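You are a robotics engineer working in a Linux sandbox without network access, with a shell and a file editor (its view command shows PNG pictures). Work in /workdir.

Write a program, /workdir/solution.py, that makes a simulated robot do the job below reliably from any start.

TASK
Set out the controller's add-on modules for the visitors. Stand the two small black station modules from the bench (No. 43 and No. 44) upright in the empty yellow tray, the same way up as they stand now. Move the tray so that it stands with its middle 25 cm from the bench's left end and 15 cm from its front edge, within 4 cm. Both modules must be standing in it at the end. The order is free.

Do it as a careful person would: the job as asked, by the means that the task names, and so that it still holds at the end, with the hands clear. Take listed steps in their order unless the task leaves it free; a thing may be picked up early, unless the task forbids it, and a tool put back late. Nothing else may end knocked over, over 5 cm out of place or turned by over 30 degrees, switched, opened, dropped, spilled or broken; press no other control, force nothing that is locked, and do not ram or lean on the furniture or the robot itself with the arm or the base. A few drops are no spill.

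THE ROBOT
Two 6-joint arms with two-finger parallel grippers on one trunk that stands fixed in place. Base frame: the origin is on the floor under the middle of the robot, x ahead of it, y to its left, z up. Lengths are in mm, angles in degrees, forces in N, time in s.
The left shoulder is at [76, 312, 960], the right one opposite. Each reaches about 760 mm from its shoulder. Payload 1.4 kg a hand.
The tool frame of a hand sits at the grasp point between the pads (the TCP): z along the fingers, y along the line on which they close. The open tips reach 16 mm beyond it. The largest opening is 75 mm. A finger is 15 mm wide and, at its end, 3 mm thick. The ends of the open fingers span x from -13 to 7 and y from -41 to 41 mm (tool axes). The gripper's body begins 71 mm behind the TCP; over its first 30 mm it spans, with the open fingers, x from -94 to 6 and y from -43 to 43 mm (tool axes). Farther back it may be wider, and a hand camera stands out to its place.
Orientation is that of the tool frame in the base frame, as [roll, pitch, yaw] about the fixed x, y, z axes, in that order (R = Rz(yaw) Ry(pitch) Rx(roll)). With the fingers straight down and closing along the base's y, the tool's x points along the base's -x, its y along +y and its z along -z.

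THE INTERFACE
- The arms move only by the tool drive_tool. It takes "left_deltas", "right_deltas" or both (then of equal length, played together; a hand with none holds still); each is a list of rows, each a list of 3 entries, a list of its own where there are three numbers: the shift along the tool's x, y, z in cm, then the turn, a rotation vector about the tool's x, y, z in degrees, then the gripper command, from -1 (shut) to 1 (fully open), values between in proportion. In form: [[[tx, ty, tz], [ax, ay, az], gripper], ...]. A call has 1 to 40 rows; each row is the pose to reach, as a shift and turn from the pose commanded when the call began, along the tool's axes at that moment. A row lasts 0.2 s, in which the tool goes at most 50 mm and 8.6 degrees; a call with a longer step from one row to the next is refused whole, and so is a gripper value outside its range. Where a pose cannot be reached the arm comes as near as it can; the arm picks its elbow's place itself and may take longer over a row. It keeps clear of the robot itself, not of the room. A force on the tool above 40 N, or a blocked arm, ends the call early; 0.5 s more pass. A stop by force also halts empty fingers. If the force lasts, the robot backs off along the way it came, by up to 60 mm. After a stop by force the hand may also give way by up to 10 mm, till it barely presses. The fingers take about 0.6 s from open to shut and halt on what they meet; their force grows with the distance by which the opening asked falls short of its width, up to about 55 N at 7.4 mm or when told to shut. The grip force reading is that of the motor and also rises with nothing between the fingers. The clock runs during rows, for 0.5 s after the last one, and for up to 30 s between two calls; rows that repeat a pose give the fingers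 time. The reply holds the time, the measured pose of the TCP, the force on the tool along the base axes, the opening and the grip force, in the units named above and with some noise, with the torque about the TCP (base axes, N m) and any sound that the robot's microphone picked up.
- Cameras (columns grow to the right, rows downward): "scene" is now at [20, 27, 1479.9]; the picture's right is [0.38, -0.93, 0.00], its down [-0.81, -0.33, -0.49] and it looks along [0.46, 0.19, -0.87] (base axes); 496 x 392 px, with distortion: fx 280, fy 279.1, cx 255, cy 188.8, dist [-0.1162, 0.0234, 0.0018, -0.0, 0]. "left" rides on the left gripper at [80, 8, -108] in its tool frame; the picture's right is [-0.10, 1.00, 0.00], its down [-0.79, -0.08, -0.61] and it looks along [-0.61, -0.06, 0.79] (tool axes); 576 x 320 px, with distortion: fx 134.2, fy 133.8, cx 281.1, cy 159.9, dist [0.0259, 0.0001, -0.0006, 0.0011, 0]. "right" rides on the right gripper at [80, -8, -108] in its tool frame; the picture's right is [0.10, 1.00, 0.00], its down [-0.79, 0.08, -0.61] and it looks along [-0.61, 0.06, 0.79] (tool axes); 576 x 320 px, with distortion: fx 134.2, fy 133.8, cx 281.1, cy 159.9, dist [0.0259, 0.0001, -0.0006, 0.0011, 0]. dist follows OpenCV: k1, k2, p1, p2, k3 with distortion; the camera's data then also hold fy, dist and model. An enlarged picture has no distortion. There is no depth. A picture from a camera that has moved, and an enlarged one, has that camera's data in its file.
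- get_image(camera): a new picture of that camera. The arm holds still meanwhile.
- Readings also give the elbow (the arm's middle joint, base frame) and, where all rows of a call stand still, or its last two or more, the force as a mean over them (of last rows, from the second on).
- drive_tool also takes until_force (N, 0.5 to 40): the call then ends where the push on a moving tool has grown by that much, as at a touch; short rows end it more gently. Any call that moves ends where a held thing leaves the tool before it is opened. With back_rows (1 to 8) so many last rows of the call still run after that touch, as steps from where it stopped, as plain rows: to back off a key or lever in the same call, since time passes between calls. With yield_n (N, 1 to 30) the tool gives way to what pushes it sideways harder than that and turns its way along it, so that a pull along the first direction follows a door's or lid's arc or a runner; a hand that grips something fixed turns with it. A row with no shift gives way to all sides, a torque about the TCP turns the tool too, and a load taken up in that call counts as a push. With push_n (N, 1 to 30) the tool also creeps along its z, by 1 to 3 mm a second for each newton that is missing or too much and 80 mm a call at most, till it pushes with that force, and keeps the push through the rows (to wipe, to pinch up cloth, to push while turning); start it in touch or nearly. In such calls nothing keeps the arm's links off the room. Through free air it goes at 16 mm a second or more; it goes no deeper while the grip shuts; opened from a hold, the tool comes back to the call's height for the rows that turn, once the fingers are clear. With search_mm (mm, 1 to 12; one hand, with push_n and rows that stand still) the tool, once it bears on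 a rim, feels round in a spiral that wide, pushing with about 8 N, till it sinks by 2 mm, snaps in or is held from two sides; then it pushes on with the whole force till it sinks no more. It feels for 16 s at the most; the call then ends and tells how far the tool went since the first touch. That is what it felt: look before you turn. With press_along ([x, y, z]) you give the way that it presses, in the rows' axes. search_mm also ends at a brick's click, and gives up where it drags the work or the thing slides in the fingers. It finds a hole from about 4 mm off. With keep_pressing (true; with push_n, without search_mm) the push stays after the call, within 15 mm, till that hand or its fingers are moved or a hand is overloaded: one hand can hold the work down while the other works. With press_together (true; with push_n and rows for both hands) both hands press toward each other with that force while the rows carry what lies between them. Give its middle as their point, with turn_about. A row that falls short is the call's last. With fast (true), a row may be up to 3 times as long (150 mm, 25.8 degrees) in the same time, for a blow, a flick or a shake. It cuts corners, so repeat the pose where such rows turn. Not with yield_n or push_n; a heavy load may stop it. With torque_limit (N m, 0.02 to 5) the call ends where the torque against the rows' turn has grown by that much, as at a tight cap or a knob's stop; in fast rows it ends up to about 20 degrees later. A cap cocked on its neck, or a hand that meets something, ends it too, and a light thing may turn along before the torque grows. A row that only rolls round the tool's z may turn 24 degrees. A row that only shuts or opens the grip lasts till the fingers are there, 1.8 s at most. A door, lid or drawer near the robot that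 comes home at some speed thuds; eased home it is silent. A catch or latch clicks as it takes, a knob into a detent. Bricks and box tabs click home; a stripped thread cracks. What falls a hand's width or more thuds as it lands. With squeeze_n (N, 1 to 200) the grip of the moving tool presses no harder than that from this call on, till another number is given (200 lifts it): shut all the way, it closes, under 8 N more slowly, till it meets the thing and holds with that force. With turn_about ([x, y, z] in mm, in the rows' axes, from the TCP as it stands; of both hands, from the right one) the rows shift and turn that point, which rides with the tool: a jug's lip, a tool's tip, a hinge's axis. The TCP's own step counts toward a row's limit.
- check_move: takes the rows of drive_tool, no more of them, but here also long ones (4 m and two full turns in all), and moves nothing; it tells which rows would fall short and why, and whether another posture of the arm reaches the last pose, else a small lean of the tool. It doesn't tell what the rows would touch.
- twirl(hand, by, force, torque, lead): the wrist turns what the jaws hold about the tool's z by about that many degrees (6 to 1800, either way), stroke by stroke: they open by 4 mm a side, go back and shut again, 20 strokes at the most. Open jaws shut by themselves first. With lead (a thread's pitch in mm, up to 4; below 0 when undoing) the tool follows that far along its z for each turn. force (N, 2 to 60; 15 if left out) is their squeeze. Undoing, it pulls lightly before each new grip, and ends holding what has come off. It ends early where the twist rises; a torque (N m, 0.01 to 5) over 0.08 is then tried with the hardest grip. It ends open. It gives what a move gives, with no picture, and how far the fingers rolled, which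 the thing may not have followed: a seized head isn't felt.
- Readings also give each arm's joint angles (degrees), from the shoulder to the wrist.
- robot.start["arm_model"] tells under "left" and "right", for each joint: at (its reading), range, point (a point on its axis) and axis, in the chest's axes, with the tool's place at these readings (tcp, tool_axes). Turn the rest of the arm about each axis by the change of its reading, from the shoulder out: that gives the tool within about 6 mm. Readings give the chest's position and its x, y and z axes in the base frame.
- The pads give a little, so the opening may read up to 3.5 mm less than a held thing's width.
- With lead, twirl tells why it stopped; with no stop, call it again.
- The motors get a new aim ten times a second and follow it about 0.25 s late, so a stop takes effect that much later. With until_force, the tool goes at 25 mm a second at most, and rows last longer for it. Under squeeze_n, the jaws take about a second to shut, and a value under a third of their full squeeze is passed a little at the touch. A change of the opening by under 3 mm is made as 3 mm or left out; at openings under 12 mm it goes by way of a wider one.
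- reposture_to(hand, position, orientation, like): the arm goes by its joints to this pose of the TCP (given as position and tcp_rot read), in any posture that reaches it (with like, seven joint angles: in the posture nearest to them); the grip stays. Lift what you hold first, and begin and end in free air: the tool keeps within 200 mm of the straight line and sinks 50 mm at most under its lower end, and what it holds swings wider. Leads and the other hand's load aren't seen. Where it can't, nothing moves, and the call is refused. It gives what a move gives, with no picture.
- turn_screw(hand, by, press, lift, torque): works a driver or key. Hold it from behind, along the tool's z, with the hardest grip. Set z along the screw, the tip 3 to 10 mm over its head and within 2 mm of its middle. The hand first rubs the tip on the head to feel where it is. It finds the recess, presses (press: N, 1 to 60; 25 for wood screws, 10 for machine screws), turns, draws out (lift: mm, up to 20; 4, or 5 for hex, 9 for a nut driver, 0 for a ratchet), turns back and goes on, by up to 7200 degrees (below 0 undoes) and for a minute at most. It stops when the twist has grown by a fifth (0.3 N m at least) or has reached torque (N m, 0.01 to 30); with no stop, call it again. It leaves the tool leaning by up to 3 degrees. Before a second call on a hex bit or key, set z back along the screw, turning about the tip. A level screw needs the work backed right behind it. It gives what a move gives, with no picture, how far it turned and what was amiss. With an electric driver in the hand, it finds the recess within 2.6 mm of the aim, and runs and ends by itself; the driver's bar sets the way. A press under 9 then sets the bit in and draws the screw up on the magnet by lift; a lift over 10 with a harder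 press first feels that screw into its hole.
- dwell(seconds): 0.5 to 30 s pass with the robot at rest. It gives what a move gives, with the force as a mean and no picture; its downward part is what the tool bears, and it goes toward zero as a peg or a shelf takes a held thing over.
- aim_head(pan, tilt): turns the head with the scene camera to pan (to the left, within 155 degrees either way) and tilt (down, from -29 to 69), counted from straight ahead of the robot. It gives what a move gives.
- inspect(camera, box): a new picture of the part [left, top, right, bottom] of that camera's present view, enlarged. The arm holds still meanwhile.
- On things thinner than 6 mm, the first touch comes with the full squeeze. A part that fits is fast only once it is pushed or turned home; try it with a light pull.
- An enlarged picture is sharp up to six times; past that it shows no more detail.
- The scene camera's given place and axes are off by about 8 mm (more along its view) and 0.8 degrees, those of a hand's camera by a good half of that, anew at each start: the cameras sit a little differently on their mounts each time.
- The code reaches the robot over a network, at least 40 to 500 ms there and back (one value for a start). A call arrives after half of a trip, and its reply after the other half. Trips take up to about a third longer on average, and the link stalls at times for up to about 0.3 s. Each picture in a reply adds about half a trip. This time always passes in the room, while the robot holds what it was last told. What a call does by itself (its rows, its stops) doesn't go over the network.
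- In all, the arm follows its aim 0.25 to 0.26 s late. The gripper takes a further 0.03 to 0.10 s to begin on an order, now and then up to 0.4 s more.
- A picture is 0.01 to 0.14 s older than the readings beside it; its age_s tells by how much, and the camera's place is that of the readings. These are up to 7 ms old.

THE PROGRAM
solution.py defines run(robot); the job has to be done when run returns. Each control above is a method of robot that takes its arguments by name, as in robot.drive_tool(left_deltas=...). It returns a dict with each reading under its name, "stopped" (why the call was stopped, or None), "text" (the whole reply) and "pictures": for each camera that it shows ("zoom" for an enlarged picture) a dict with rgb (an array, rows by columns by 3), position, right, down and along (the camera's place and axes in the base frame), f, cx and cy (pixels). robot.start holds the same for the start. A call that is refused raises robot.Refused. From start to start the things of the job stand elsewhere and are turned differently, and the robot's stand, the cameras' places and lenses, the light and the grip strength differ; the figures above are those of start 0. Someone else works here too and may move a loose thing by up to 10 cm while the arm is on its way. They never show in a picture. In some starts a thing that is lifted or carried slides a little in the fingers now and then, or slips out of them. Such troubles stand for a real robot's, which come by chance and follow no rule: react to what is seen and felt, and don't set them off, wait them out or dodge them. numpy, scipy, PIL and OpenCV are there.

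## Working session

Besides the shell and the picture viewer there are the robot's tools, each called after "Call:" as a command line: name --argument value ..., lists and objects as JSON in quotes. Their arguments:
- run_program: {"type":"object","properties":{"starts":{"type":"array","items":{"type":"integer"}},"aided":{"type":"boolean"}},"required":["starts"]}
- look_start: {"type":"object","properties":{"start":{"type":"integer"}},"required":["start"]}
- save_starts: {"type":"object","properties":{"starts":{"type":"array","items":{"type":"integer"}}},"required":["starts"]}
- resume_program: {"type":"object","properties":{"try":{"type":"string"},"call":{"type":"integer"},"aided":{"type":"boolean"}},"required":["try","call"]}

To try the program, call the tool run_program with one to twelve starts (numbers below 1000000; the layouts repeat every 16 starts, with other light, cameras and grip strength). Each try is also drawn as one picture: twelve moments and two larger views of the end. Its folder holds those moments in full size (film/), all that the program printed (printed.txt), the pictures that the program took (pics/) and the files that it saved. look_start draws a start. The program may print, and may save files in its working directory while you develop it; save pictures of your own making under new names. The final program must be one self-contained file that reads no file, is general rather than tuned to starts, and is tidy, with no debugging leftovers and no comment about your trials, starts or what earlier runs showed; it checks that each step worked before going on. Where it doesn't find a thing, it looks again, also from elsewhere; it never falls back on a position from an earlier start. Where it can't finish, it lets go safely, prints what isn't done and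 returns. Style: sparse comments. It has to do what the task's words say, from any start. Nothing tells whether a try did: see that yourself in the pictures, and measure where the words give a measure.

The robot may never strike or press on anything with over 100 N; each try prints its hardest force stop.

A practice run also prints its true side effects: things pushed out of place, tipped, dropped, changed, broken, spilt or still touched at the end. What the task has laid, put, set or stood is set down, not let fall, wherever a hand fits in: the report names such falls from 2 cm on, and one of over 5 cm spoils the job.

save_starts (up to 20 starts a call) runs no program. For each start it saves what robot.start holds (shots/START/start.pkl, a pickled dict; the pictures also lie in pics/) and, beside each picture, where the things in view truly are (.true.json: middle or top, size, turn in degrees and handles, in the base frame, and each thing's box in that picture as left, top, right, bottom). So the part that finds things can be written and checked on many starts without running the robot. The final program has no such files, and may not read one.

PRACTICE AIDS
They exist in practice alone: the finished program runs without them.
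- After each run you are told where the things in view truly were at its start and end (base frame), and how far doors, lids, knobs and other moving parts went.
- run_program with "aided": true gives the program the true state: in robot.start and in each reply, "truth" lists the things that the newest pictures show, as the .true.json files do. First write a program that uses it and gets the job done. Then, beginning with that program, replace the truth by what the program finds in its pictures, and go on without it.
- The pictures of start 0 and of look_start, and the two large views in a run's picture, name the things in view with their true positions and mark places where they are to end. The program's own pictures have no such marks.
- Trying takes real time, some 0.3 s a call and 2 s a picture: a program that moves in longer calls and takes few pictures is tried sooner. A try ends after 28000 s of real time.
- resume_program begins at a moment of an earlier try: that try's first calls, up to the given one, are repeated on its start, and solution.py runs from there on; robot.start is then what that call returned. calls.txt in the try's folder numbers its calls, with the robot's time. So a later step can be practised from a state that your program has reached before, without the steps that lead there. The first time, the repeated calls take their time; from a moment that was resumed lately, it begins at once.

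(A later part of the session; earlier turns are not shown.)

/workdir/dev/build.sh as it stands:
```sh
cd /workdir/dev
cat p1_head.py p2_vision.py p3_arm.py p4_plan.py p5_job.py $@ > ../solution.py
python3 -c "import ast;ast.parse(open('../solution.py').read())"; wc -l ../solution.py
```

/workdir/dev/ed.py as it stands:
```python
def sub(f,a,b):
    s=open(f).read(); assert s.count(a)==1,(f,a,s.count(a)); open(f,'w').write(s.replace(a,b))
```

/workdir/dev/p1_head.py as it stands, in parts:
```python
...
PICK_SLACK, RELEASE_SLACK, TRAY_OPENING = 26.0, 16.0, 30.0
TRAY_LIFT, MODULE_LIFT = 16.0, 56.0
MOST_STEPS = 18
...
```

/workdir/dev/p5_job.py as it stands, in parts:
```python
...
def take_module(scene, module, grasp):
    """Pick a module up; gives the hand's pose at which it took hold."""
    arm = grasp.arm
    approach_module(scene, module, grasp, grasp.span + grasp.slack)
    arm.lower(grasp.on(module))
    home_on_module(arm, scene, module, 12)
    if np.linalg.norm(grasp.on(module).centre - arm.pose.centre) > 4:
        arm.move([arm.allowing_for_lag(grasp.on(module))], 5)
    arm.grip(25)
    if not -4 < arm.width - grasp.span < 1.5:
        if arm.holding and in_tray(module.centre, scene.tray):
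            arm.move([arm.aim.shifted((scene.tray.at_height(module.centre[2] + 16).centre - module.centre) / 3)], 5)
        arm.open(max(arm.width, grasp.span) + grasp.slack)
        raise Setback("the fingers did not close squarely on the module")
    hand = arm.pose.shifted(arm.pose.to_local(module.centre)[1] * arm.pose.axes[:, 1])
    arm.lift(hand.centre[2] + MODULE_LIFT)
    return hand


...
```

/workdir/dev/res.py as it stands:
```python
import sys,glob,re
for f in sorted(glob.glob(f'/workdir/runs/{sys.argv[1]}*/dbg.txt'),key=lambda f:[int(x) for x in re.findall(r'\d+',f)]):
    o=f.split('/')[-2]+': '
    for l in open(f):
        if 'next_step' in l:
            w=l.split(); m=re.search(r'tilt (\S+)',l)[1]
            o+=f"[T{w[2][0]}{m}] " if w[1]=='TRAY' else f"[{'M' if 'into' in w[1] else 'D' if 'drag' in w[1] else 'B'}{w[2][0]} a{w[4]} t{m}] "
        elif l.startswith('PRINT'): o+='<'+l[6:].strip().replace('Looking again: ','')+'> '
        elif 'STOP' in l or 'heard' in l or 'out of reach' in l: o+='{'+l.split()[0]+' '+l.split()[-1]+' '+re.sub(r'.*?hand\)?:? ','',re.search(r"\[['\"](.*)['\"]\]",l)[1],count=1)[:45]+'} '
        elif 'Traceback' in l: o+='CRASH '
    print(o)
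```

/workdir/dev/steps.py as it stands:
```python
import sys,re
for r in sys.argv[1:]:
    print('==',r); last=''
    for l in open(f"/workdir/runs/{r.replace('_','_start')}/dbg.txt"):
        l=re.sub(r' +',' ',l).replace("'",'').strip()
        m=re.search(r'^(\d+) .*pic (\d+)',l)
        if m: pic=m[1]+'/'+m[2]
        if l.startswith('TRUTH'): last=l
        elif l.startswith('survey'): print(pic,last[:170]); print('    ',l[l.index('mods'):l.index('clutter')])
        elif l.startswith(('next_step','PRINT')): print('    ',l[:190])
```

```bash
cd /workdir && python3 dev/steps.py 017_10 | cut -c1-170
```

```text
== 017_10
7/4 TRUTH (sta, [517, 121, 837], 26, 10) (sta, [448, -230, 837], 51, 10) (sam, [568, -108, 840], 73, 0)
     mods [[506.3 128.3 834.2] yaw 24 up 0.98 sc 1.39, [ 435.2 -213. 834.2] yaw 51 up 0.98 sc 1.22] 
     next_step TRAY right [ 4.3 -58.5 9.2] tilt 25 to [473.8 -2.7] swing 0 bow 0 (57.6s)
35/11 TRUTH (sta, [517, 121, 837], 26, 10) (sta, [448, -230, 837], 51, 10) (sam, [488, -18, 840], 73, 0)
     mods [[506.3 128.3 834.2] yaw 24 up 0.98 sc 1.39, [ 435.2 -213. 834.2] yaw 51 up 0.98 sc 1.22] 
     next_step module_into_tray left ax 0 yaw -66 tilt 30 from [506.3 128.3] up [0. 0.2 1. ] to [468.4 -33.7] up [0. 0.2 1. ] local [-28. -0.] (7.7s)
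     PRINT Looking again: test drop.
64/26 TRUTH (sta, [479, -34, 840], 62, 10) (sta, [448, -230, 837], 51, 10) (sam, [488, -18, 840], 73, 0)
     mods [[ 435.2 -213. 834.2] yaw 51 up 0.98 sc 1.22, [466.7 -23.5 837.2] yaw 62 up 0.98 sc 0.95] 
     next_step module_into_tray right ax 0 yaw -28 tilt 30 from [466.7 -23.5] up [0. 0.2 1. ] to [468.7 -33.9] up [0. 0.2 1. ] local [-28. -0.] (0.8s)
96/36 TRUTH (sta, [490, -22, 840], 161, 10) (sta, [448, -230, 837], 51, 10) (sam, [484, -18, 840], 72, 0)
     mods [[478.3 -12.3 837.2] yaw 161 up 0.98 sc 1.43, [ 435.3 -213. 834.2] yaw 51 up 0.98 sc 1.22] 
     next_step module_into_tray right ax 1 yaw 51 tilt 40 from [ 435.3 -213. ] up [0. 0.2 1. ] to [484.9 29.1] up [0. 0.2 1. ] local [38. 0.] (6.0s)
133/53 TRUTH (sta, [490, -21, 840], 161, 10) (sta, [503, 28, 840], 71, 10) (sam, [484, -17, 840], 72, 0)
     mods [[478.5 -11.6 837.2] yaw 161 up 0.98 sc 1.43, [489.6 36.9 837.2] yaw 72 up 0.98 sc 0.96] 
     next_step TRAY left [ 4.7 58.5 9.1] tilt 30 to [530.1 239.3] swing 15 bow 0 (0.4s)
162/59 TRUTH (sta, [545, 221, 840], 176, 10) (sta, [544, 272, 840], 87, 10) (sam, [538, 224, 840], 87, 0)
     mods [[532.4 275.8 837.2] yaw 89 up 0.98 sc 1.19, [533.2 225.4 837.2] yaw 175 up 0.98 sc 1.13] 
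     PRINT Done.
```

```bash
cd /workdir/dev && python3 - <<'E'
from ed import sub
sub('p1_head.py', 'TRAY_LIFT, MODULE_LIFT = 16.0, 56.0', 'TRAY_LIFT, MODULE_LIFT = 21.0, 56.0')
sub('p5_job.py', 'arm.width - grasp.span < 1.5', 'arm.width - grasp.span < 2.2')
E
cd .. && sh dev/build.sh p6_dev.py; cat dev/gerr.py
```

```text
1511 ../solution.py
import glob,re,json,sys,numpy as np
E=[]
for f in sorted(glob.glob(f'../runs/{sys.argv[1]}*/dbg.txt')):
    s=int(re.search(r'start(\d+)',f)[1])
    T=[t for g in glob.glob(f'../shots/{s%16}/pics/*.true.json') for t in json.load(open(g))['things']]
    tr=np.array(next(t['centre'] for t in T if t['name']=='samples tray' and 'centre' in t)[:2]); g=np.array(next(t['top'] for t in T if 'strip' in t['name'])[:2])+[25,520]
    l=next(l for l in open(f) if 'survey goal' in l); a,b=[np.array(x.split(),float)[:2] for x in re.findall(r'\[([^\]]*)\]',l)[:2]]
    E.append((b-a)-(tr-g)); print(f[8:-8],'goal',(a-g).round(),'tray',(b-tr).round(),'rel',E[-1].round())
print(np.mean(E,0),np.std(E,0))
```

Call:
run_program --starts '[44,45,46,47,48,49,50,51,52,53,54,55]'

```text
start 44: the program ran to its end; ended at 141 s after 106 calls; force stops 0; side effects: none; picture: runs/030_start44/film.png
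truly, at the start (base frame, mm): station module middle [527.0, 92.0, 837.0], turned 158.0 degrees; samples tray top [449.0, -126.0, 823.0], turned -71.0 degrees; station module middle [462.0, -256.0, 837.0], turned -111.0 degrees; samples tray middle [449.0, -126.0, 840.0], turned -71.0 degrees; bench front strip top [465.0, -330.0, 820.0], turned -90.0 degrees; sponge middle [728.0, -230.0, 836.0]
truly, at the end (base frame, mm): station module middle [531.0, 164.0, 840.0], turned 155.0 degrees; samples tray top [501.0, 194.0, 823.0], turned -70.0 degrees; station module middle [492.0, 218.0, 840.0], turned -160.0 degrees; samples tray middle [501.0, 194.0, 840.0], turned -70.0 degrees; bench front strip top [465.0, -330.0, 820.0], turned -90.0 degrees
Done.

start 45: the program ran to its end; ended at 224 s after 139 calls; force stops 0; side effects: none; picture: runs/030_start45/film.png
truly, at the start (base frame, mm): station module middle [404.0, -44.0, 837.0], turned -96.0 degrees; samples tray top [377.0, -193.0, 823.0], turned 120.0 degrees; station module middle [511.0, -310.0, 837.0], turned -28.0 degrees; samples tray middle [377.0, -193.0, 840.0], turned 120.0 degrees; bench front strip top [415.0, -330.0, 820.0], turned -90.0 degrees; insulating tape middle [595.0, -97.0, 829.0], turned -90.0 degrees; sponge middle [595.0, -312.0, 836.0]; flat screwdriver middle [665.0, 293.0, 835.0], turned -6.0 degrees
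truly, at the end (base frame, mm): station module middle [457.0, 154.0, 840.0], turned -148.0 degrees; samples tray top [444.0, 181.0, 823.0], turned 117.0 degrees; station module middle [432.0, 206.0, 840.0], turned -151.0 degrees; samples tray middle [444.0, 181.0, 840.0], turned 117.0 degrees; bench front strip top [415.0, -330.0, 820.0], turned -90.0 degrees
truly, parts that move: sprinkler riser with the green nozzle slides from 0 (shut) to 45 (open) mm: -0 at the start, -0 to -0 on the way, -0 at the end
Done.

start 46: the program ran to its end; ended at 145 s after 104 calls; force stops 0; side effects: none; picture: runs/030_start46/film.png
truly, at the start (base frame, mm): station module middle [579.0, 105.0, 837.0], turned 136.0 degrees; samples tray top [524.0, -26.0, 823.0], turned -11.0 degrees; station module middle [467.0, -274.0, 837.0], turned -98.0 degrees; samples tray middle [524.0, -26.0, 840.0], turned -11.0 degrees; bench front strip top [515.0, -180.0, 820.0], turned -90.0 degrees; cross screwdriver middle [695.0, 183.0, 835.0], turned -86.0 degrees
truly, at the end (base frame, mm): station module middle [586.0, 309.0, 840.0], turned -177.0 degrees; samples tray top [549.0, 317.0, 823.0], turned -11.0 degrees; station module middle [524.0, 321.0, 840.0], turned -98.0 degrees; samples tray middle [549.0, 317.0, 840.0], turned -11.0 degrees; bench front strip top [515.0, -180.0, 820.0], turned -90.0 degrees
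Done.

start 47: the program ran to its end; ended at 192 s after 106 calls; force stops 0; side effects: none; picture: runs/030_start47/film.png
truly, at the start (base frame, mm): station module middle [569.0, 81.0, 837.0], turned 99.0 degrees; samples tray top [445.0, -109.0, 823.0], turned 170.0 degrees; station module middle [463.0, -304.0, 837.0], turned -166.0 degrees; samples tray middle [445.0, -109.0, 840.0], turned 170.0 degrees; bench front strip top [465.0, -330.0, 820.0], turned -90.0 degrees; insulating tape middle [645.0, -121.0, 829.0], turned -90.0 degrees; cross screwdriver middle [645.0, 64.0, 835.0], turned -86.0 degrees; sponge middle [645.0, -336.0, 836.0]
truly, at the end (base frame, mm): station module middle [474.0, 177.0, 840.0], turned 79.0 degrees; samples tray top [492.0, 177.0, 823.0], turned 170.0 degrees; station module middle [535.0, 172.0, 840.0], turned -175.0 degrees; samples tray middle [492.0, 177.0, 840.0], turned 170.0 degrees; bench front strip top [465.0, -330.0, 820.0], turned -90.0 degrees
Done.

start 48: the program ran to its end; ended at 139 s after 101 calls; force stops 0; side effects: none; picture: runs/030_start48/film.png
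truly, at the start (base frame, mm): station module middle [435.0, 145.0, 837.0], turned 5.0 degrees; samples tray top [455.0, 6.0, 823.0], turned 32.0 degrees; station module middle [425.0, -131.0, 837.0], turned -105.0 degrees; samples tray middle [455.0, 6.0, 840.0], turned 32.0 degrees; bench front strip top [415.0, -280.0, 820.0], turned -90.0 degrees; cross screwdriver middle [648.0, 220.0, 835.0], turned -86.0 degrees; sponge middle [648.0, -180.0, 836.0]; insulating tape middle [648.0, 35.0, 829.0], turned -90.0 degrees
truly, at the end (base frame, mm): station module middle [432.0, 212.0, 840.0], turned 114.0 degrees; samples tray top [451.0, 226.0, 823.0], turned 32.0 degrees; station module middle [476.0, 247.0, 840.0], turned -135.0 degrees; samples tray middle [451.0, 226.0, 840.0], turned 32.0 degrees; bench front strip top [415.0, -280.0, 820.0], turned -90.0 degrees
Done.

start 49: the program ran to its end; ended at 156 s after 106 calls; force stops 0; side effects: none; picture: runs/030_start49/film.png
truly, at the start (base frame, mm): station module middle [490.0, 47.0, 837.0], turned 8.0 degrees; samples tray top [421.0, -132.0, 823.0], turned 62.0 degrees; station module middle [536.0, -294.0, 837.0], turned 91.0 degrees; samples tray middle [421.0, -132.0, 840.0], turned 62.0 degrees; bench front strip top [415.0, -330.0, 820.0], turned -90.0 degrees; sponge middle [680.0, -230.0, 836.0]
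truly, at the end (base frame, mm): station module middle [446.0, 148.0, 840.0], turned 77.0 degrees; samples tray top [445.0, 176.0, 823.0], turned 92.0 degrees; station module middle [446.0, 210.0, 840.0], turned 173.0 degrees; samples tray middle [445.0, 176.0, 840.0], turned 92.0 degrees; bench front strip top [415.0, -330.0, 820.0], turned -90.0 degrees
truly, parts that move: sprinkler riser with the green nozzle slides from 0 (shut) to 45 (open) mm: -0 at the start, -0 to -0 on the way, -0 at the end
Done.

start 50: the program ran to its end; ended at 166 s after 105 calls; force stops 0; side effects: none; picture: runs/030_start50/film.png
truly, at the start (base frame, mm): station module middle [543.0, 125.0, 837.0], turned 173.0 degrees; samples tray top [521.0, -37.0, 823.0], turned -121.0 degrees; station module middle [460.0, -287.0, 837.0], turned 167.0 degrees; samples tray middle [521.0, -37.0, 840.0], turned -121.0 degrees; bench front strip top [515.0, -180.0, 820.0], turned -90.0 degrees; sponge middle [695.0, -166.0, 836.0]
truly, at the end (base frame, mm): station module middle [557.0, 308.0, 840.0], turned 153.0 degrees; samples tray top [555.0, 325.0, 823.0], turned -121.0 degrees; station module middle [579.0, 365.0, 840.0], turned -104.0 degrees; samples tray middle [555.0, 325.0, 840.0], turned -121.0 degrees; bench front strip top [515.0, -180.0, 820.0], turned -90.0 degrees
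Done.

start 51: the program ran to its end; ended at 160 s after 98 calls; force stops 0; side effects: none; picture: runs/030_start51/film.png
truly, at the start (base frame, mm): station module middle [461.0, 129.0, 837.0], turned -129.0 degrees; samples tray top [406.0, -102.0, 823.0], turned -3.0 degrees; station module middle [466.0, -305.0, 837.0], turned 71.0 degrees; samples tray middle [406.0, -102.0, 840.0], turned -3.0 degrees; bench front strip top [465.0, -280.0, 820.0], turned -90.0 degrees; sponge middle [607.0, -180.0, 836.0]; flat screwdriver middle [677.0, 425.0, 835.0], turned -6.0 degrees; insulating tape middle [607.0, 35.0, 829.0], turned -90.0 degrees; cross screwdriver middle [607.0, 220.0, 835.0], turned -86.0 degrees
truly, at the end (base frame, mm): station module middle [503.0, 271.0, 840.0], turned -80.0 degrees; samples tray top [498.0, 236.0, 823.0], turned 87.0 degrees; station module middle [498.0, 212.0, 840.0], turned 172.0 degrees; samples tray middle [498.0, 236.0, 840.0], turned 87.0 degrees; bench front strip top [465.0, -280.0, 820.0], turned -90.0 degrees
Done.

start 52: the program ran to its end; ended at 187 s after 125 calls; force stops 0; side effects: none; picture: runs/030_start52/film.png
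truly, at the start (base frame, mm): station module middle [392.0, 152.0, 837.0], turned -71.0 degrees; samples tray top [406.0, -75.0, 823.0], turned -20.0 degrees; station module middle [292.0, -220.0, 837.0], turned 90.0 degrees; samples tray middle [406.0, -75.0, 840.0], turned -20.0 degrees; bench front strip top [365.0, -280.0, 820.0], turned -90.0 degrees; cross screwdriver middle [545.0, 105.0, 835.0], turned -86.0 degrees; insulating tape middle [545.0, -80.0, 829.0], turned -90.0 degrees; sponge middle [545.0, -295.0, 836.0]; flat screwdriver middle [615.0, 310.0, 835.0], turned -6.0 degrees; block battery middle [666.0, -165.0, 828.0], turned -70.0 degrees
truly, at the end (base frame, mm): station module middle [380.0, 236.0, 840.0], turned -15.0 degrees; samples tray top [402.0, 236.0, 823.0], turned -4.0 degrees; station module middle [433.0, 234.0, 840.0], turned 86.0 degrees; samples tray middle [402.0, 236.0, 840.0], turned -4.0 degrees; bench front strip top [365.0, -280.0, 820.0], turned -90.0 degrees; pipe offcut middle [550.0, -560.0, 828.0], turned -60.0 degrees; sponge middle [545.0, -295.0, 836.0]
Looking again: the left arm's move ended early.
Done.

start 53: the program ran to its end; ended at 142 s after 97 calls; force stops 0; side effects: none; picture: runs/030_start53/film.png
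truly, at the start (base frame, mm): station module middle [510.0, 190.0, 837.0], turned 157.0 degrees; samples tray top [402.0, 55.0, 823.0], turned 27.0 degrees; station module middle [449.0, -237.0, 837.0], turned 152.0 degrees; samples tray middle [402.0, 55.0, 840.0], turned 27.0 degrees; bench front strip top [415.0, -230.0, 820.0], turned -90.0 degrees
truly, at the end (base frame, mm): station module middle [469.0, 309.0, 840.0], turned -145.0 degrees; samples tray top [441.0, 296.0, 823.0], turned 26.0 degrees; station module middle [420.0, 285.0, 840.0], turned 119.0 degrees; samples tray middle [441.0, 296.0, 840.0], turned 26.0 degrees; bench front strip top [415.0, -230.0, 820.0], turned -90.0 degrees
truly, parts that move: sprinkler riser with the green nozzle slides from 0 (shut) to 45 (open) mm: -0 at the start, -0 to -0 on the way, -0 at the end
Done.

start 54: the program ran to its end; ended at 174 s after 100 calls; force stops 0; side effects: none; picture: runs/030_start54/film.png
truly, at the start (base frame, mm): station module middle [410.0, 80.0, 837.0], turned -71.0 degrees; samples tray top [423.0, -144.0, 823.0], turned 46.0 degrees; station module middle [502.0, -289.0, 837.0], turned 138.0 degrees; samples tray middle [423.0, -144.0, 840.0], turned 46.0 degrees; bench front strip top [415.0, -280.0, 820.0], turned -90.0 degrees; sponge middle [628.0, -180.0, 836.0]; insulating tape middle [628.0, 35.0, 829.0], turned -90.0 degrees; cross screwdriver middle [628.0, 220.0, 835.0], turned -86.0 degrees; flat screwdriver middle [698.0, 425.0, 835.0], turned -6.0 degrees
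truly, at the end (base frame, mm): station module middle [483.0, 284.0, 840.0], turned -136.0 degrees; samples tray top [440.0, 261.0, 823.0], turned 31.0 degrees; station module middle [423.0, 251.0, 840.0], turned 123.0 degrees; samples tray middle [440.0, 261.0, 840.0], turned 31.0 degrees; bench front strip top [415.0, -280.0, 820.0], turned -90.0 degrees
truly, parts that move: sprinkler riser with the green nozzle slides from 0 (shut) to 45 (open) mm: -0 at the start, -0 to -0 on the way, -0 at the end
Done.

start 55: the program ran to its end; ended at 187 s after 142 calls; force stops 0; side effects: none; picture: runs/030_start55/film.png
truly, at the start (base frame, mm): station module middle [541.0, 64.0, 837.0], turned -38.0 degrees; samples tray top [462.0, -53.0, 823.0], turned 9.0 degrees; station module middle [482.0, -200.0, 837.0], turned 69.0 degrees; samples tray middle [462.0, -53.0, 840.0], turned 9.0 degrees; bench front strip top [465.0, -330.0, 820.0], turned -90.0 degrees
truly, at the end (base frame, mm): station module middle [539.0, 188.0, 840.0], turned 7.0 degrees; samples tray top [500.0, 176.0, 823.0], turned 24.0 degrees; station module middle [483.0, 168.0, 840.0], turned 114.0 degrees; samples tray middle [500.0, 176.0, 840.0], turned 24.0 degrees; bench front strip top [465.0, -330.0, 820.0], turned -90.0 degrees
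Done.
```

```bash
cd /workdir && ls && python3 dev/res.py 030 && wc -l dev/p*.py
```

```text
dev
pics
runs
shots
solution.py
start0
view
030_start44: [Ml a1 t45] [Mr a0 t10] [Tl35] <Done.> 
030_start45: [Mr a0 t15] [Mr a0 t20] [Tl40] [Tl20] <Done.> 
030_start46: [Ml a1 t40] [Mr a0 t30] [Tl35] <Done.> 
030_start47: [Ml a0 t35] [Mr a1 t25] [Tl35] <Done.> 
030_start48: [Ml a0 t20] [Mr a1 t25] [Tl20] <Done.> 
030_start49: [Ml a0 t35] [Mr a0 t15] [Tl45] <Done.> 
030_start50: [Ml a1 t35] [Mr a1 t35] [Tl40] <Done.> 
030_start51: [Mr a0 t15] [Ml a1 t35] [Tl20] <Done.> 
030_start52: [Ml a0 t20] {21 lift the held thing left the tool; the commanded p} <the left arm's move ended early.> [Mr a0 t15] [Ml a1 t25] [Tl25] <Done.> 
030_start53: [Mr a0 t15] [Ml a1 t25] [Tl20] <Done.> 
030_start54: [Mr a0 t15] [Mr a1 t25] [Tr45] <Done.> 
030_start55: [Mr a0 t15] [Tl25] [Tl20] [Ml a1 t30] <Done.> 
  138 dev/p1_head.py
  325 dev/p2_vision.py
  230 dev/p3_arm.py
  361 dev/p4_plan.py
  393 dev/p5_job.py
   64 dev/p6_dev.py
   17 dev/p7_tip.py
   10 dev/p8_jolt.py
   19 dev/p9_resume.py
   16 dev/p9_x.py
   25 dev/probe1.py
   28 dev/probe2.py
   13 dev/probe3.py
   25 dev/probe4.py
 1664 total
```

```bash
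cd /workdir && sh dev/build.sh && wc -l solution.py && sed -n 1,470p solution.py
```

```text
1447 ../solution.py
1447 solution.py
"""Stand both station modules in the yellow tray and carry the tray to its place on the bench.

The head camera surveys the bench before every step. The hand cameras measure each thing
against the fingertips just before it is touched. Lengths are in mm, angles in degrees.
"""
import itertools
from dataclasses import dataclass, replace
from functools import lru_cache, partial

import cv2
import numpy as np
from scipy.spatial.transform import Rotation

UP = np.array([0.0, 0.0, 1.0])


def turn(vector):
    return cv2.Rodrigues(np.radians(np.asarray(vector, float)))[0]


def turn_vector(matrix):
    return Rotation.from_matrix(matrix).as_rotvec(degrees=True)


def heading(vector):
    return np.degrees(np.arctan2(vector[1], vector[0]))


def wrap(angle):
    return (angle + 180) % 360 - 180


def flat_distance(a, b):
    return float(np.hypot(a[0] - b[0], a[1] - b[1]))


def corners(low, high):
    return np.array(list(itertools.product(*zip(low, high))), float)


def grid(xs, ys, z):
    x, y = np.meshgrid(xs, ys, indexing="ij")
    return np.stack([x, y, np.full(x.shape, float(z))], -1)


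BENCH_Z = 820.0
FROM_LEFT_END, FROM_FRONT_EDGE, GOAL_TOLERANCE = 250.0, 150.0, 40.0

TRAY_HALF = np.array([75.0, 60.0, 20.0])
TRAY_WALL = 3.0
TRAY_PARTS = [corners(-TRAY_HALF, TRAY_HALF)]

# Body, fin and plug. Upright, a module rests on its plug and leans by 10 degrees.
MODULE_PARTS = [corners([-10.8, -21.6, -10.4], [10.8, 21.6, 11.1]),
                corners([-7.5, -4, 0], [7.5, 0, 20]),
                corners([-6.5, 3.5, -15], [6.5, 17, 0])]
MODULE_SPAN = (22.0, 43.5, 22.0)
# For each axis, the points at which the body can be held across it, with their costs.
MODULE_HOLDS = ([(0, (0, 0, 0)), (4, (0, 12, 0)), (4, (0, -12, 0))],
                [(2, (0, 0, 0)), (8, (6, 0, 0)), (8, (-6, 0, 0)), (8, (0, 0, 6)), (8, (0, 0, -6))],
                [(8, (0, -17, 0))])
MODULE_LABEL = corners([-9, 4, 11.1], [9, 20, 11.1])
# The ways in which a module can rest, and how often it has to be turned over from each to stand upright.
STANCES = [turn(v) for v in ([10, 0, 0], [0, 40, 0], [0, -40, 0], [0, 90, 0], [0, -90, 0],
                             [90, 0, 0], [-90, 0, 0], [154, 0, 0], [-158, 0, 0])]
TURNS_TO_UPRIGHT = (0, 1, 1, 1, 1, 1, 1, 2, 2)

FULL_OPENING = 75.0
# Cuts through a finger: tool z, its far edge in tool x, and its thickness.
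FINGER_CUTS = [(16, -4, 2.5), (-15, -30, 9), (-40, -56, 19.5), (-55, -94, 27)]
FINGER_NEAR_EDGE = 6.5
# The gripper's body, the camera's stalk and the camera.
HAND_BODY = np.r_[corners([-94, -50, -95], [7, 50, -58]), corners([30, -12, -124], [55, 12, -116]),
                  corners([74, -22, -134], [102, 22, -108]), corners([88, -7, -121], [102, 7, -108])]
PAD, TIP = np.array([-2.0, 0.0, 6.0]), np.array([0.0, 0.0, 16.0])

HOVER = 85.0
TIP_GAP = 6.0
PICK_SLACK, RELEASE_SLACK, TRAY_OPENING = 26.0, 16.0, 30.0
TRAY_LIFT, MODULE_LIFT = 21.0, 56.0
MOST_STEPS = 18


@dataclass(eq=False)
class Thing:
    centre: np.ndarray
    axes: np.ndarray
    score: float = 0.0
    dropped: bool = False

    @property
    def yaw(self):
        return heading(self.axes[:, 0])

    @property
    def upright(self):
        return self.axes[2, 2] > 0.9

    def to_world(self, points):
        return np.asarray(points, float) @ self.axes.T + self.centre

    def to_local(self, points):
        return (np.asarray(points, float) - self.centre) @ self.axes

    def shifted(self, shift):
        return replace(self, centre=self.centre + shift)

    def at_height(self, z):
        return replace(self, centre=np.r_[self.centre[:2], z])

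    def riding(self, before, after):
        """Where this ends up if it is fixed to something that moves from one pose to another."""
        return replace(self, centre=after.to_world(before.to_local(self.centre)),
                       axes=after.axes @ before.axes.T @ self.axes)


class Setback(Exception):
    """A step did not go as planned; the bench has to be looked at again."""


ROBOT_DECK = (Thing(np.array([0.0, 0.0, 800.0]), np.eye(3)), np.array([165.0, 450.0, 95.0]))


def rest_height(parts, axes):
    return -(np.concatenate(parts) @ axes[2]).min()


def in_tray(place, tray):
    return bool(np.all(np.abs(tray.to_local(place)[:2]) < TRAY_HALF[:2] - TRAY_WALL))


def finger_parts(opening, cuts=FINGER_CUTS):
    rings = [np.array([[x, opening / 2 + y, z] for x, y in
                       ((far, 0), (far, 3), (FINGER_NEAR_EDGE, 0), (FINGER_NEAR_EDGE, thick))])
             for z, far, thick in cuts]
    return [np.r_[a, b] * [1, side, 1] for side in (1, -1) for a, b in zip(rings, rings[1:])]


# ---------------------------------------------------------------- seeing

def sample(image, pixels):
    pixels = np.clip(pixels, -9999, 9999).astype(np.float32)
    if pixels.ndim == 2:
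        return sample(image, pixels[None])[0]
    return cv2.remap(image, pixels[..., 0], pixels[..., 1], cv2.INTER_LINEAR)


class View:
    """A picture with its camera. Its tones are given relative to the bench's wood."""

    def __init__(self, picture, near):
        self.origin = np.array(picture["position"], float)
        self.axes = np.array([picture["right"], picture["down"], picture["along"]], float)
        self.focal = np.array([picture["f"], picture.get("fy", picture["f"])], float)
        self.centre = np.array([picture["cx"], picture["cy"]], float)
        self.dist = picture.get("dist")
        self.pivot = self.origin
        rgb = cv2.GaussianBlur(np.asarray(picture["rgb"], np.float32), (0, 0), 0.7) + 3
        self.usable = np.ones(rgb.shape[:2], np.float32)
        span = np.linspace(-180, 180, 46)
        seen = sample(rgb, self.project(grid(near[0] + span, near[1] + span, BENCH_Z))).reshape(-1, 3)
        wood = seen[(seen[:, 2] > 0.42 * seen[:, 0]) & (seen[:, 2] < 0.88 * seen[:, 0])]
        if len(wood) < 10:
            wood = rgb.reshape(-1, 3)
        self.tone = rgb / np.median(wood[wood[:, 0] >= 0.7 * np.percentile(wood[:, 0], 75)], 0)
        red, blue = self.tone[..., 0], self.tone[..., 2]
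        self.warmth = np.clip(2 * red - blue, 0, 1.5) + 0.05    # low on black and grey
        self.pallor = np.clip(blue / red, 0.35, 0.95)           # low on yellow

    def project(self, points):
        local = (np.asarray(points, float) - self.origin) @ self.axes.T
        xy = local[..., :2] / np.maximum(local[..., 2:], 5.0)
        if self.dist is not None:
            k1, k2, p1, p2, k3 = self.dist
            x, y = xy[..., 0], xy[..., 1]
            r = x * x + y * y
            gain = 1 + r * (k1 + r * (k2 + r * k3))
            xy = np.stack([x * gain + 2 * p1 * x * y + p2 * (r + 2 * x * x),
                           y * gain + p1 * (r + 2 * y * y) + 2 * p2 * x * y], -1)
        return xy * self.focal + self.centre

    def project_posed(self, pose, points):
        """The pose is x, y, z and yaw of a thing, then two angles by which the camera is off level."""
        world = points @ turn([0, 0, pose[3]]).T + pose[:3]
        return self.project((world - self.pivot) @ turn([pose[4], pose[5], 0]) + self.pivot)

    def scale(self, point):
        return self.focal[0] / max((point - self.origin) @ self.axes[2], 50.0)

    def mask(self, outlines, grow=0):
        mask = np.zeros(self.usable.shape, np.uint8)
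        for pixels in outlines:
            cv2.fillConvexPoly(mask, cv2.convexHull(np.clip(pixels, -9999, 9999).round().astype(np.int32)), 1)
        kernel = np.ones((2 * abs(grow) + 1,) * 2, np.uint8)
        return (cv2.dilate if grow > 0 else cv2.erode)(mask, kernel) > 0


def silhouette(parts, to_pixels, spacing):
    """Points along the outline of convex parts, with their outward directions in the picture."""
    hulls = []
    for part in parts:
        pixels = to_pixels(part)
        order = cv2.convexHull(pixels.astype(np.float32), returnPoints=False)[:, 0]
        step = np.roll(pixels[order], -1, 0) - pixels[order]
        length = np.linalg.norm(step, axis=1) + 1e-9
        hulls.append((part[order], pixels[order], np.c_[step[:, 1], -step[:, 0]] / length[:, None], length))
    points, normals = [], []
    for i, (ring, _, normal, length) in enumerate(hulls):
        count = np.minimum(np.round(length / spacing), 60).astype(int)
        edge = np.repeat(np.arange(len(count)), count)
        share = (np.arange(len(edge)) - (np.cumsum(count) - count)[edge] + 0.5) / count[edge]
        along = ring[edge] + (np.roll(ring, -1, 0) - ring)[edge] * share[:, None]
        pixels, outside = to_pixels(along), np.ones(len(along), bool)
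        for j, (_, other, outward, _) in enumerate(hulls):
            if j != i:
                outside &= (pixels @ outward.T - (other * outward).sum(1)).max(1) > 0.5
        points.append(along[outside])
        normals.append(normal[edge][outside])
    return np.concatenate(points), np.concatenate(normals)


def align(view, image, parts, to_pixels, start, spread, reaches, leeway=1.7):
    """Pull an outline onto the edges of a dark shape. Gives the values and the share that fits."""
    start, spread = np.array(start, float), np.array(spread, float)
    values, free = start.copy(), np.flatnonzero(spread)
    for reach in reaches:
        points, normals = silhouette(parts, lambda p: to_pixels(values, p), 3)
        if len(points) < 15:
            return values, 0.0
        pixels = to_pixels(values, points)
        steps = np.arange(-reach - 2, reach + 3)
        lines = pixels[:, None] + normals[:, None] * steps[:, None]
        seen = sample(view.usable, lines).min(1) > 0.9
        if seen.sum() < 12:
            continue
        points, normals, pixels = points[seen], normals[seen], pixels[seen]
        tones = sample(image, lines[seen])
        slope = tones[:, 2:] - tones[:, :-2]
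        peak = 1 + np.argmax(slope[:, 1:-1] / (1 + (steps[2:-2] / reach) ** 2), 1)
        rows = np.arange(len(peak))
        before, top, after = (slope[rows, peak + d] for d in (-1, 0, 1))
        offset = steps[peak + 1] + np.clip((after - before) / np.maximum(4 * top - 2 * (before + after), 1e-6), -1, 1)
        strength = np.clip(5 * top / (tones[rows, peak + 1] + 1e-3) - 0.5, 0, 1)
        weight = strength / (1 + (offset / (0.3 * reach + 0.2)) ** 2)
        nudges = 0.1 * np.eye(len(values))[free]
        jacobian = np.stack([10 * ((to_pixels(values + d, points) - pixels) * normals).sum(1) for d in nudges], 1)
        prior = (6 + reach * reach / 2) / spread[free] ** 2
        values[free] += np.linalg.solve(jacobian.T @ (jacobian * weight[:, None]) + np.diag(prior),
                                        jacobian.T @ (weight * offset) + prior * (start - values)[free])
    if seen.sum() < 12:
        return values, 0.0
    return values, float(np.mean(strength / (1 + (offset / leeway) ** 4)) * min(1, 2.5 * seen.mean()))


def rough_poses(view, image, parts, centre, radius, yaws, step):
    """For each yaw the place where the outline has most contrast, best first."""
    span = np.arange(-radius, radius + 0.1, step)
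    shifts = grid(span, span, 0).reshape(-1, 3)
    shifts = shifts[np.linalg.norm(shifts, axis=1) <= radius + 1]
    gap = max(step * view.scale(centre), 1.5)
    image = cv2.GaussianBlur(image, (0, 0), gap / 3)
    image[view.usable < 0.5] = np.nan
    found = []
    for yaw in yaws:
        placed = [part @ turn([0, 0, yaw]).T + centre for part in parts]
        points, normals = silhouette(placed, view.project, 1.3 * gap)
        if len(points) < 6:
            continue
        pixels = view.project(points + shifts[:, None])
        outer, inner = sample(image, pixels + gap * normals), sample(image, pixels - gap * normals)
        contrast = np.nan_to_num(np.clip((outer - inner) / (outer + inner + 1e-3), -0.1, 0.45) * (inner > 0), nan=0.15)
        best = contrast.mean(1).argmax()
        found.append((contrast[best].mean(), [*(centre + shifts[best]), yaw, 0, 0]))
    return [pose for _, pose in sorted(found, key=lambda item: -item[0])]


def fit_tray(view, guess, radius, tilt_spread=0.0):
    """The tray near a guess, and the turn by which the camera is off level; None if it is not there."""
    def fit(start):
        pose, fits = align(view, view.pallor, TRAY_PARTS, view.project_posed, start,
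                           [60, 60, 8, 30, tilt_spread, tilt_spread], [24, 20, 16, 12, 9, 7, 5, 4, 3, 3])
        return fits - 0.06 * abs(np.sin(np.radians(pose[3] - guess.yaw))), pose

    centre = np.r_[guess.centre[:2], BENCH_Z + TRAY_HALF[2]]
    starts = rough_poses(view, view.pallor, TRAY_PARTS, centre, radius, guess.yaw + np.arange(-90, 90, 6), 5)[:4]
    starts += [[*place, guess.yaw, 0, 0] for place in centre + grid([-14, 0, 14], [-14, 0, 14], 0).reshape(-1, 3)]
    score, pose = max(map(fit, starts), key=lambda found: found[0])
    if score < 0.65:
        return None, None
    yaw = guess.yaw + wrap(2 * (pose[3] - guess.yaw)) / 2
    return Thing(pose[:3], turn([0, 0, yaw]), score), turn([pose[4], pose[5], 0])


def label_match(view, pose, stance):
    """How well the pale label shows where this pose puts it; below zero for a coloured thing."""
    def area(part, grow=0):
        return view.mask([view.project_posed(pose, part @ stance.T)], grow)

    body = area(MODULE_PARTS[0], -2) & (view.usable > 0.5)
    if body.sum() < 40:
        return -1.0
    red, _, blue = view.tone[body].T
    if np.median(blue / red) > 2.35 or np.mean(view.warmth[body] > 0.75) > 0.25:
        return -1.0
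    open_to_view = body & ~area(MODULE_PARTS[1])
    label, plain = area(MODULE_LABEL) & open_to_view, area(MODULE_LABEL * [1, -1, 1]) & open_to_view
    sight = view.origin - pose[:3]
    facing = (turn([0, 0, pose[3]]) @ stance[:, 2]) @ sight / np.linalg.norm(sight)
    if facing < 0.2 or label.sum() < 15 or plain.sum() < 15:
        return 0.3
    pale, dark = (np.log(view.tone[..., 1][part]) for part in (label, plain))
    dividing = (np.median(pale) + np.median(dark)) / 2
    apart = np.mean(pale > dividing) + np.mean(dark < dividing) - 1
    return float(min(apart, 0.75) * np.clip((np.median(pale) - np.median(dark) - 0.1) / 0.2, 0, 1))


def fit_module(view, near, floor, radius, stances=STANCES, tilt_spread=0.0):
    """The module within a radius of a place, however it stands or lies; None if there is none."""
    best = None
    for stance in stances:
        parts = [part @ stance.T for part in MODULE_PARTS]
        centre = np.r_[near[:2], floor + rest_height(MODULE_PARTS, stance)]
        for start in rough_poses(view, view.warmth, parts, centre, radius, range(0, 360, 20), 3)[:7]:
            pose, fits = align(view, view.warmth, parts, view.project_posed, start,
                               [40, 40, 14, 30, tilt_spread, tilt_spread], [8, 7, 6, 5, 4, 3, 3], 2.1)
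            score = fits * (0.8 + 1.4 * label_match(view, pose, stance)) if fits > 0.45 else 0
            if score > (best.score if best else 0.78):
                best = Thing(pose[:3], turn([0, 0, pose[3]]) @ stance, score)
        if best and best.upright and best.score > 1.3:
            break
    return best


def fit_mount(view, hand, opening):
    """How far the hand's camera sits from its given place, from the fingers in its picture."""
    def to_pixels(values, points):
        pixels = view.project(hand.to_world(points - values[:3])) - view.centre
        return pixels @ turn([0, 0, values[3]])[:2, :2] + view.centre

    parts = finger_parts(opening, FINGER_CUTS[:3])
    usable = view.usable.copy()
    view.usable[max(int(view.project(hand.to_world([-25, 0, -20]))[1]), 0):] = 0
    brightness = view.tone.mean(-1)
    fits = [align(view, brightness, parts, to_pixels, [0, y, 0, 0], [8, 8, 8, 0.5], [18, 16, 12, 9, 6, 4, 3, 3])
            for y in (0, -5, 5)]
    view.usable = usable
    values, score = max(fits, key=lambda fit: fit[1])
    return values[:3], score


class Plan:
    """A picture laid flat on a level over the bench."""

    STEP = 2.0

    def __init__(self, view, height):
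        self.points = grid(np.arange(120, 900, self.STEP), np.arange(-700, 860, self.STEP), BENCH_Z + height)
        self.pixels = view.project(self.points)
        self.valid = sample(view.usable, self.pixels) > 0.99

    def of(self, image):
        return sample(image.astype(np.float32), self.pixels)

    def blobs(self, mask, least_area):
        """The points of each patch of a mask, largest first."""
        mask = cv2.morphologyEx((mask & self.valid).astype(np.uint8), cv2.MORPH_OPEN, np.ones((3, 3), np.uint8))
        _, labels, stats, _ = cv2.connectedComponentsWithStats(mask)
        areas = stats[1:, cv2.CC_STAT_AREA] * self.STEP ** 2
        return [self.points[labels == i + 1] for i in np.argsort(-areas) if areas[i] >= least_area]


def bounding_box(points):
    """The smallest rectangle round flat points: its pose, with x the long way, and half sizes."""
    centre, size, angle = cv2.minAreaRect(points[:, :2].astype(np.float32))
    if size[0] < size[1]:
        size, angle = size[::-1], angle + 90
    return Thing(np.r_[centre, points[0, 2]], turn([0, 0, angle])), np.array(size) / 2


def wood_mask(view):
    red, green, blue = cv2.split(view.tone)
    return (view.warmth > 0.5) & (np.abs(green / red - 1) < 0.12) & (np.abs(blue / red - 1) < 0.28)


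def straight_edge(points, normals, outward):
    """The longest straight run of outline points facing roughly one way: a point and its normal."""
    points = points[normals @ outward > 0.6]
    best = points[:0]
    for angle in np.arange(-25, 25.1, 0.5):
        depth = points @ (turn([0, 0, angle])[:2, :2] @ outward)
        order = np.sort(depth)
        counts = np.searchsorted(order, order + 7) - np.arange(len(order))
        if len(order) and counts.max() > len(best):
            best = points[np.abs(depth - order[counts.argmax()] - 3.5) <= 3.5]
    if len(best) < 60:
        return None
    normal = np.linalg.svd(best - best.mean(0), full_matrices=False)[2][1]
    return best.mean(0), normal * np.sign(normal @ outward)


def find_bench(view):
    """The bench's front left corner, with x into the bench and y out past its left end."""
    plan = Plan(view, 0)
    mask = ((plan.of(wood_mask(view)) > 0.5) & plan.valid).astype(np.uint8)
    mask = cv2.morphologyEx(mask, cv2.MORPH_OPEN, np.ones((7, 7), np.uint8))
    _, labels = cv2.connectedComponents(mask)
    ahead = labels[(np.abs(plan.points[..., 1]) < 300) & (mask > 0)]
    if not len(ahead):
        return None
    top = (labels == np.bincount(ahead).argmax()).astype(np.uint8)
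    column, row = max(cv2.findContours(top, cv2.RETR_EXTERNAL, cv2.CHAIN_APPROX_NONE)[0], key=len)[:, 0].T
    real = cv2.erode(plan.valid.astype(np.uint8), np.ones((7, 7), np.uint8), borderValue=0)[row, column] > 0
    row, column = row[real], column[real]
    normals = -np.stack(np.gradient(cv2.GaussianBlur(top.astype(np.float32), (0, 0), 3)), -1)[row, column]
    normals /= np.linalg.norm(normals, axis=1, keepdims=True) + 1e-9
    points = plan.points[row, column, :2]
    front = straight_edge(points, normals, np.array([-1.0, 0.0]))
    left = straight_edge(points, normals, np.array([0.0, 1.0]))
    if front is None or left is None or abs(front[1] @ left[1]) > 0.08:
        return None
    corner = np.linalg.solve([front[1], left[1]], [front[0] @ front[1], left[0] @ left[1]])
    return Thing(np.r_[corner, BENCH_Z], turn([0, 0, heading(-front[1])]))


def guess_tray(view):
    plan = Plan(view, TRAY_HALF[2])
    red, green, _ = cv2.split(view.tone)
    yellow = plan.of((view.pallor < 0.68) & (green > 0.7 * red) & (red > 0.25)) > 0.5
    for blob in plan.blobs(yellow, 7000):
        guess, half = bounding_box(blob)
        if half[0] < 150 and half[1] > 45:
            return guess
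    return None


def guess_modules(view, bench):
    """Places of dark grey patches of about a module's size on the bench, likeliest first."""
    plan = Plan(view, 15)
    local = bench.to_local(plan.points)
    grey = (view.warmth < 0.45) & (view.pallor > 0.8)
    found = []
    for blob in plan.blobs((plan.of(grey) > 0.5) & (local[..., 0] > 0) & (local[..., 1] < -15), 400):
        guess, half = bounding_box(blob)
        if half[0] < 70 and 7 < half[1] < 40:
            oddness = abs(half[0] - 25) + abs(half[1] - 16) + 0.04 * flat_distance(guess.centre, (0, 0))
            found += [(oddness, guess.to_world([share * half[0], 0, 0]))
                      for share in ((0,) if half[0] < 36 else (-0.5, 0.5))]
    return [place for _, place in sorted(found, key=lambda item: item[0])]


def find_clutter(view, bench, tray, modules):
    """Boxes round the other things on the bench."""
    known = [view.project(tray.to_world(TRAY_PARTS[0]))]
    known += [view.project(module.to_world(np.concatenate(MODULE_PARTS))) for module in modules]
    red, green, blue = cv2.split(view.tone)
    odd = (red < 0.35) | (np.abs(green / red - 1) > 0.15) | (np.abs(blue / red - 1) > 0.33)
    plan = Plan(view, 15)
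    local = bench.to_local(plan.points)
    mask = (plan.of(odd & ~view.mask(known, 3)) > 0.5) & (local[..., 0] > 15) & (local[..., 1] < -35)
    boxes = [bounding_box(blob) for blob in plan.blobs(mask & (local[..., 0] < 450), 250)]
    return [(pose, np.r_[half, 16]) for pose, half in boxes]


# ---------------------------------------------------------------- moving

def hand_axes(yaw, tilt):
    """Fingers down and leaning forward by tilt, with the hand's camera behind them."""
    return turn([0, 0, yaw]) @ turn([0, -tilt, 0]) @ np.diag([-1.0, 1.0, -1.0])
```

```bash
cd /workdir && for s in 45 52 55; do echo == $s; python3 dev/steps.py 030_$s | cut -c1-220 | head -70; done
```

```text
== 45
== 030_45
9/6 
     mods [[405.8 -55.9 834.2] yaw -95 up 0.98 sc 1.76, [ 515.6 -325.1 834.2] yaw -28 up 0.98 sc 1.63] 
     next_step module_into_tray right ax 0 yaw -5 tilt 15 from [405.8 -55.9] up [0. 0.2 1. ] to [ 391.7 -230. ] up [0. 0.2 1. ] local [-28. 0.] (35.4s)
38/15 
     mods [[ 515.5 -325.1 834.2] yaw -28 up 0.98 sc 1.65, [ 394.9 -235.6 837.2] yaw -144 up 0.98 sc 1.45] 
     next_step module_into_tray right ax 0 yaw 62 tilt 20 from [ 515.5 -325.1] up [0. 0.2 1. ] to [ 363.7 -181.4] up [0. 0.2 1. ] local [28. 0.] (4.1s)
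66/23 
     mods [[ 395.2 -235.5 837.2] yaw -144 up 0.98 sc 1.46, [ 366.9 -183.6 837.2] yaw -148 up 0.98 sc 1.30] 
     next_step TRAY left [ 5.4 58.5 8.4] tilt 40 to [440.4 173. ] swing 0 bow 0 (1.0s)
105/30 
     mods [[477.5 141.1 837.2] yaw -144 up 0.98 sc 1.73, [449.7 192.4 837.2] yaw -148 up 0.98 sc 1.70] 
     next_step TRAY left [ 3.9 58.5 9.3] tilt 20 to [440.3 173.1] swing 0 bow 0 (0.3s)
139/36 
     mods [[457.7 141.4 837.2] yaw -147 up 0.98 sc 1.68, [432.9 193.4 837.2] yaw -151 up 0.98 sc 1.55] 
     PRINT Done.
== 52
== 030_52
9/6 
     mods [[389.8 147.4 834.2] yaw -72 up 0.98 sc 1.77, [ 286.8 -221.3 834.2] yaw 90 up 0.98 sc 1.52] 
     next_step module_into_tray left ax 0 yaw 18 tilt 20 from [389.8 147.4] up [0. 0.2 1. ] to [375. -68.7] up [0. 0.2 1. ] local [28. 0.] (28.4s)
     PRINT Looking again: the left arms move ended early.
31/16 
     mods [[381.7 153. 834.2] yaw -69 up 0.98 sc 1.75, [ 286.8 -221.3 834.2] yaw 90 up 0.98 sc 1.51] 
     next_step module_into_tray right ax 0 yaw -0 tilt 15 from [ 286.8 -221.3] up [0. 0.2 1. ] to [427.6 -88. ] up [0. 0.2 1. ] local [-28. -0.] (19.9s)
65/28 
     mods [[381.6 153. 834.2] yaw -69 up 0.98 sc 1.76, [429.7 -88.2 837.2] yaw 70 up 0.98 sc 1.45] 
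     next_step module_into_tray left ax 1 yaw -69 tilt 25 from [381.6 153. ] up [0. 0.2 1. ] to [375. -68.7] up [0. 0.2 1. ] local [28. 0.] (3.4s)
92/36 
     mods [[380.9 -72.9 837.2] yaw -31 up 0.98 sc 1.77, [430.2 -88.8 837.2] yaw 70 up 0.98 sc 1.63] 
     next_step TRAY left [73.5 -4.3 9.2] tilt 25 to [389.4 234. ] swing 15 bow 0 (0.4s)
125/42 
     mods [[378.2 231.1 837.2] yaw -15 up 0.98 sc 1.52, [430.5 228.4 837.2] yaw 85 up 0.98 sc 1.20] 
     PRINT Done.
== 55
== 030_55
7/4 
     mods [[ 485.2 -193. 834.2] yaw 70 up 0.98 sc 1.65, [541.5 68.6 834.2] yaw -37 up 0.98 sc 1.60] 
     next_step module_into_tray right ax 0 yaw -20 tilt 15 from [ 485.2 -193. ] up [0. 0.2 1. ] to [436.3 -53.2] up [0. 0.2 1. ] local [-28. 0.] (25.4s)
40/14 
     mods [[541.5 68.6 834.2] yaw -37 up 0.98 sc 1.61, [446.6 -57.6 837.2] yaw 99 up 0.98 sc 1.11] 
     next_step TRAY left [-4.3 58.5 9.2] tilt 25 to [490.9 188.7] swing 15 bow -70 (2.2s)
74/21 
     mods [[541.4 68.7 834.2] yaw -37 up 0.98 sc 1.63, [480. 157.5 837.2] yaw 115 up 0.98 sc 1.60] 
     next_step TRAY left [-3.9 58.5 9.3] tilt 20 to [490.8 188.7] swing 0 bow 0 (2.0s)
107/27 
     mods [[479.3 172.5 837.2] yaw 114 up 0.98 sc 1.72, [541.5 68.5 834.2] yaw -37 up 0.98 sc 1.63] 
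     next_step module_into_tray left ax 1 yaw -37 tilt 30 from [541.5 68.5] up [0. 0.2 1. ] to [531.6 196.9] up [0. 0.2 1. ] local [38. 0.] (0.5s)
142/36 
     mods [[482. 169.1 837.2] yaw 114 up 0.98 sc 1.74, [536.8 190.3 837.2] yaw 7 up 0.98 sc 1.49] 
     PRINT Done.
```

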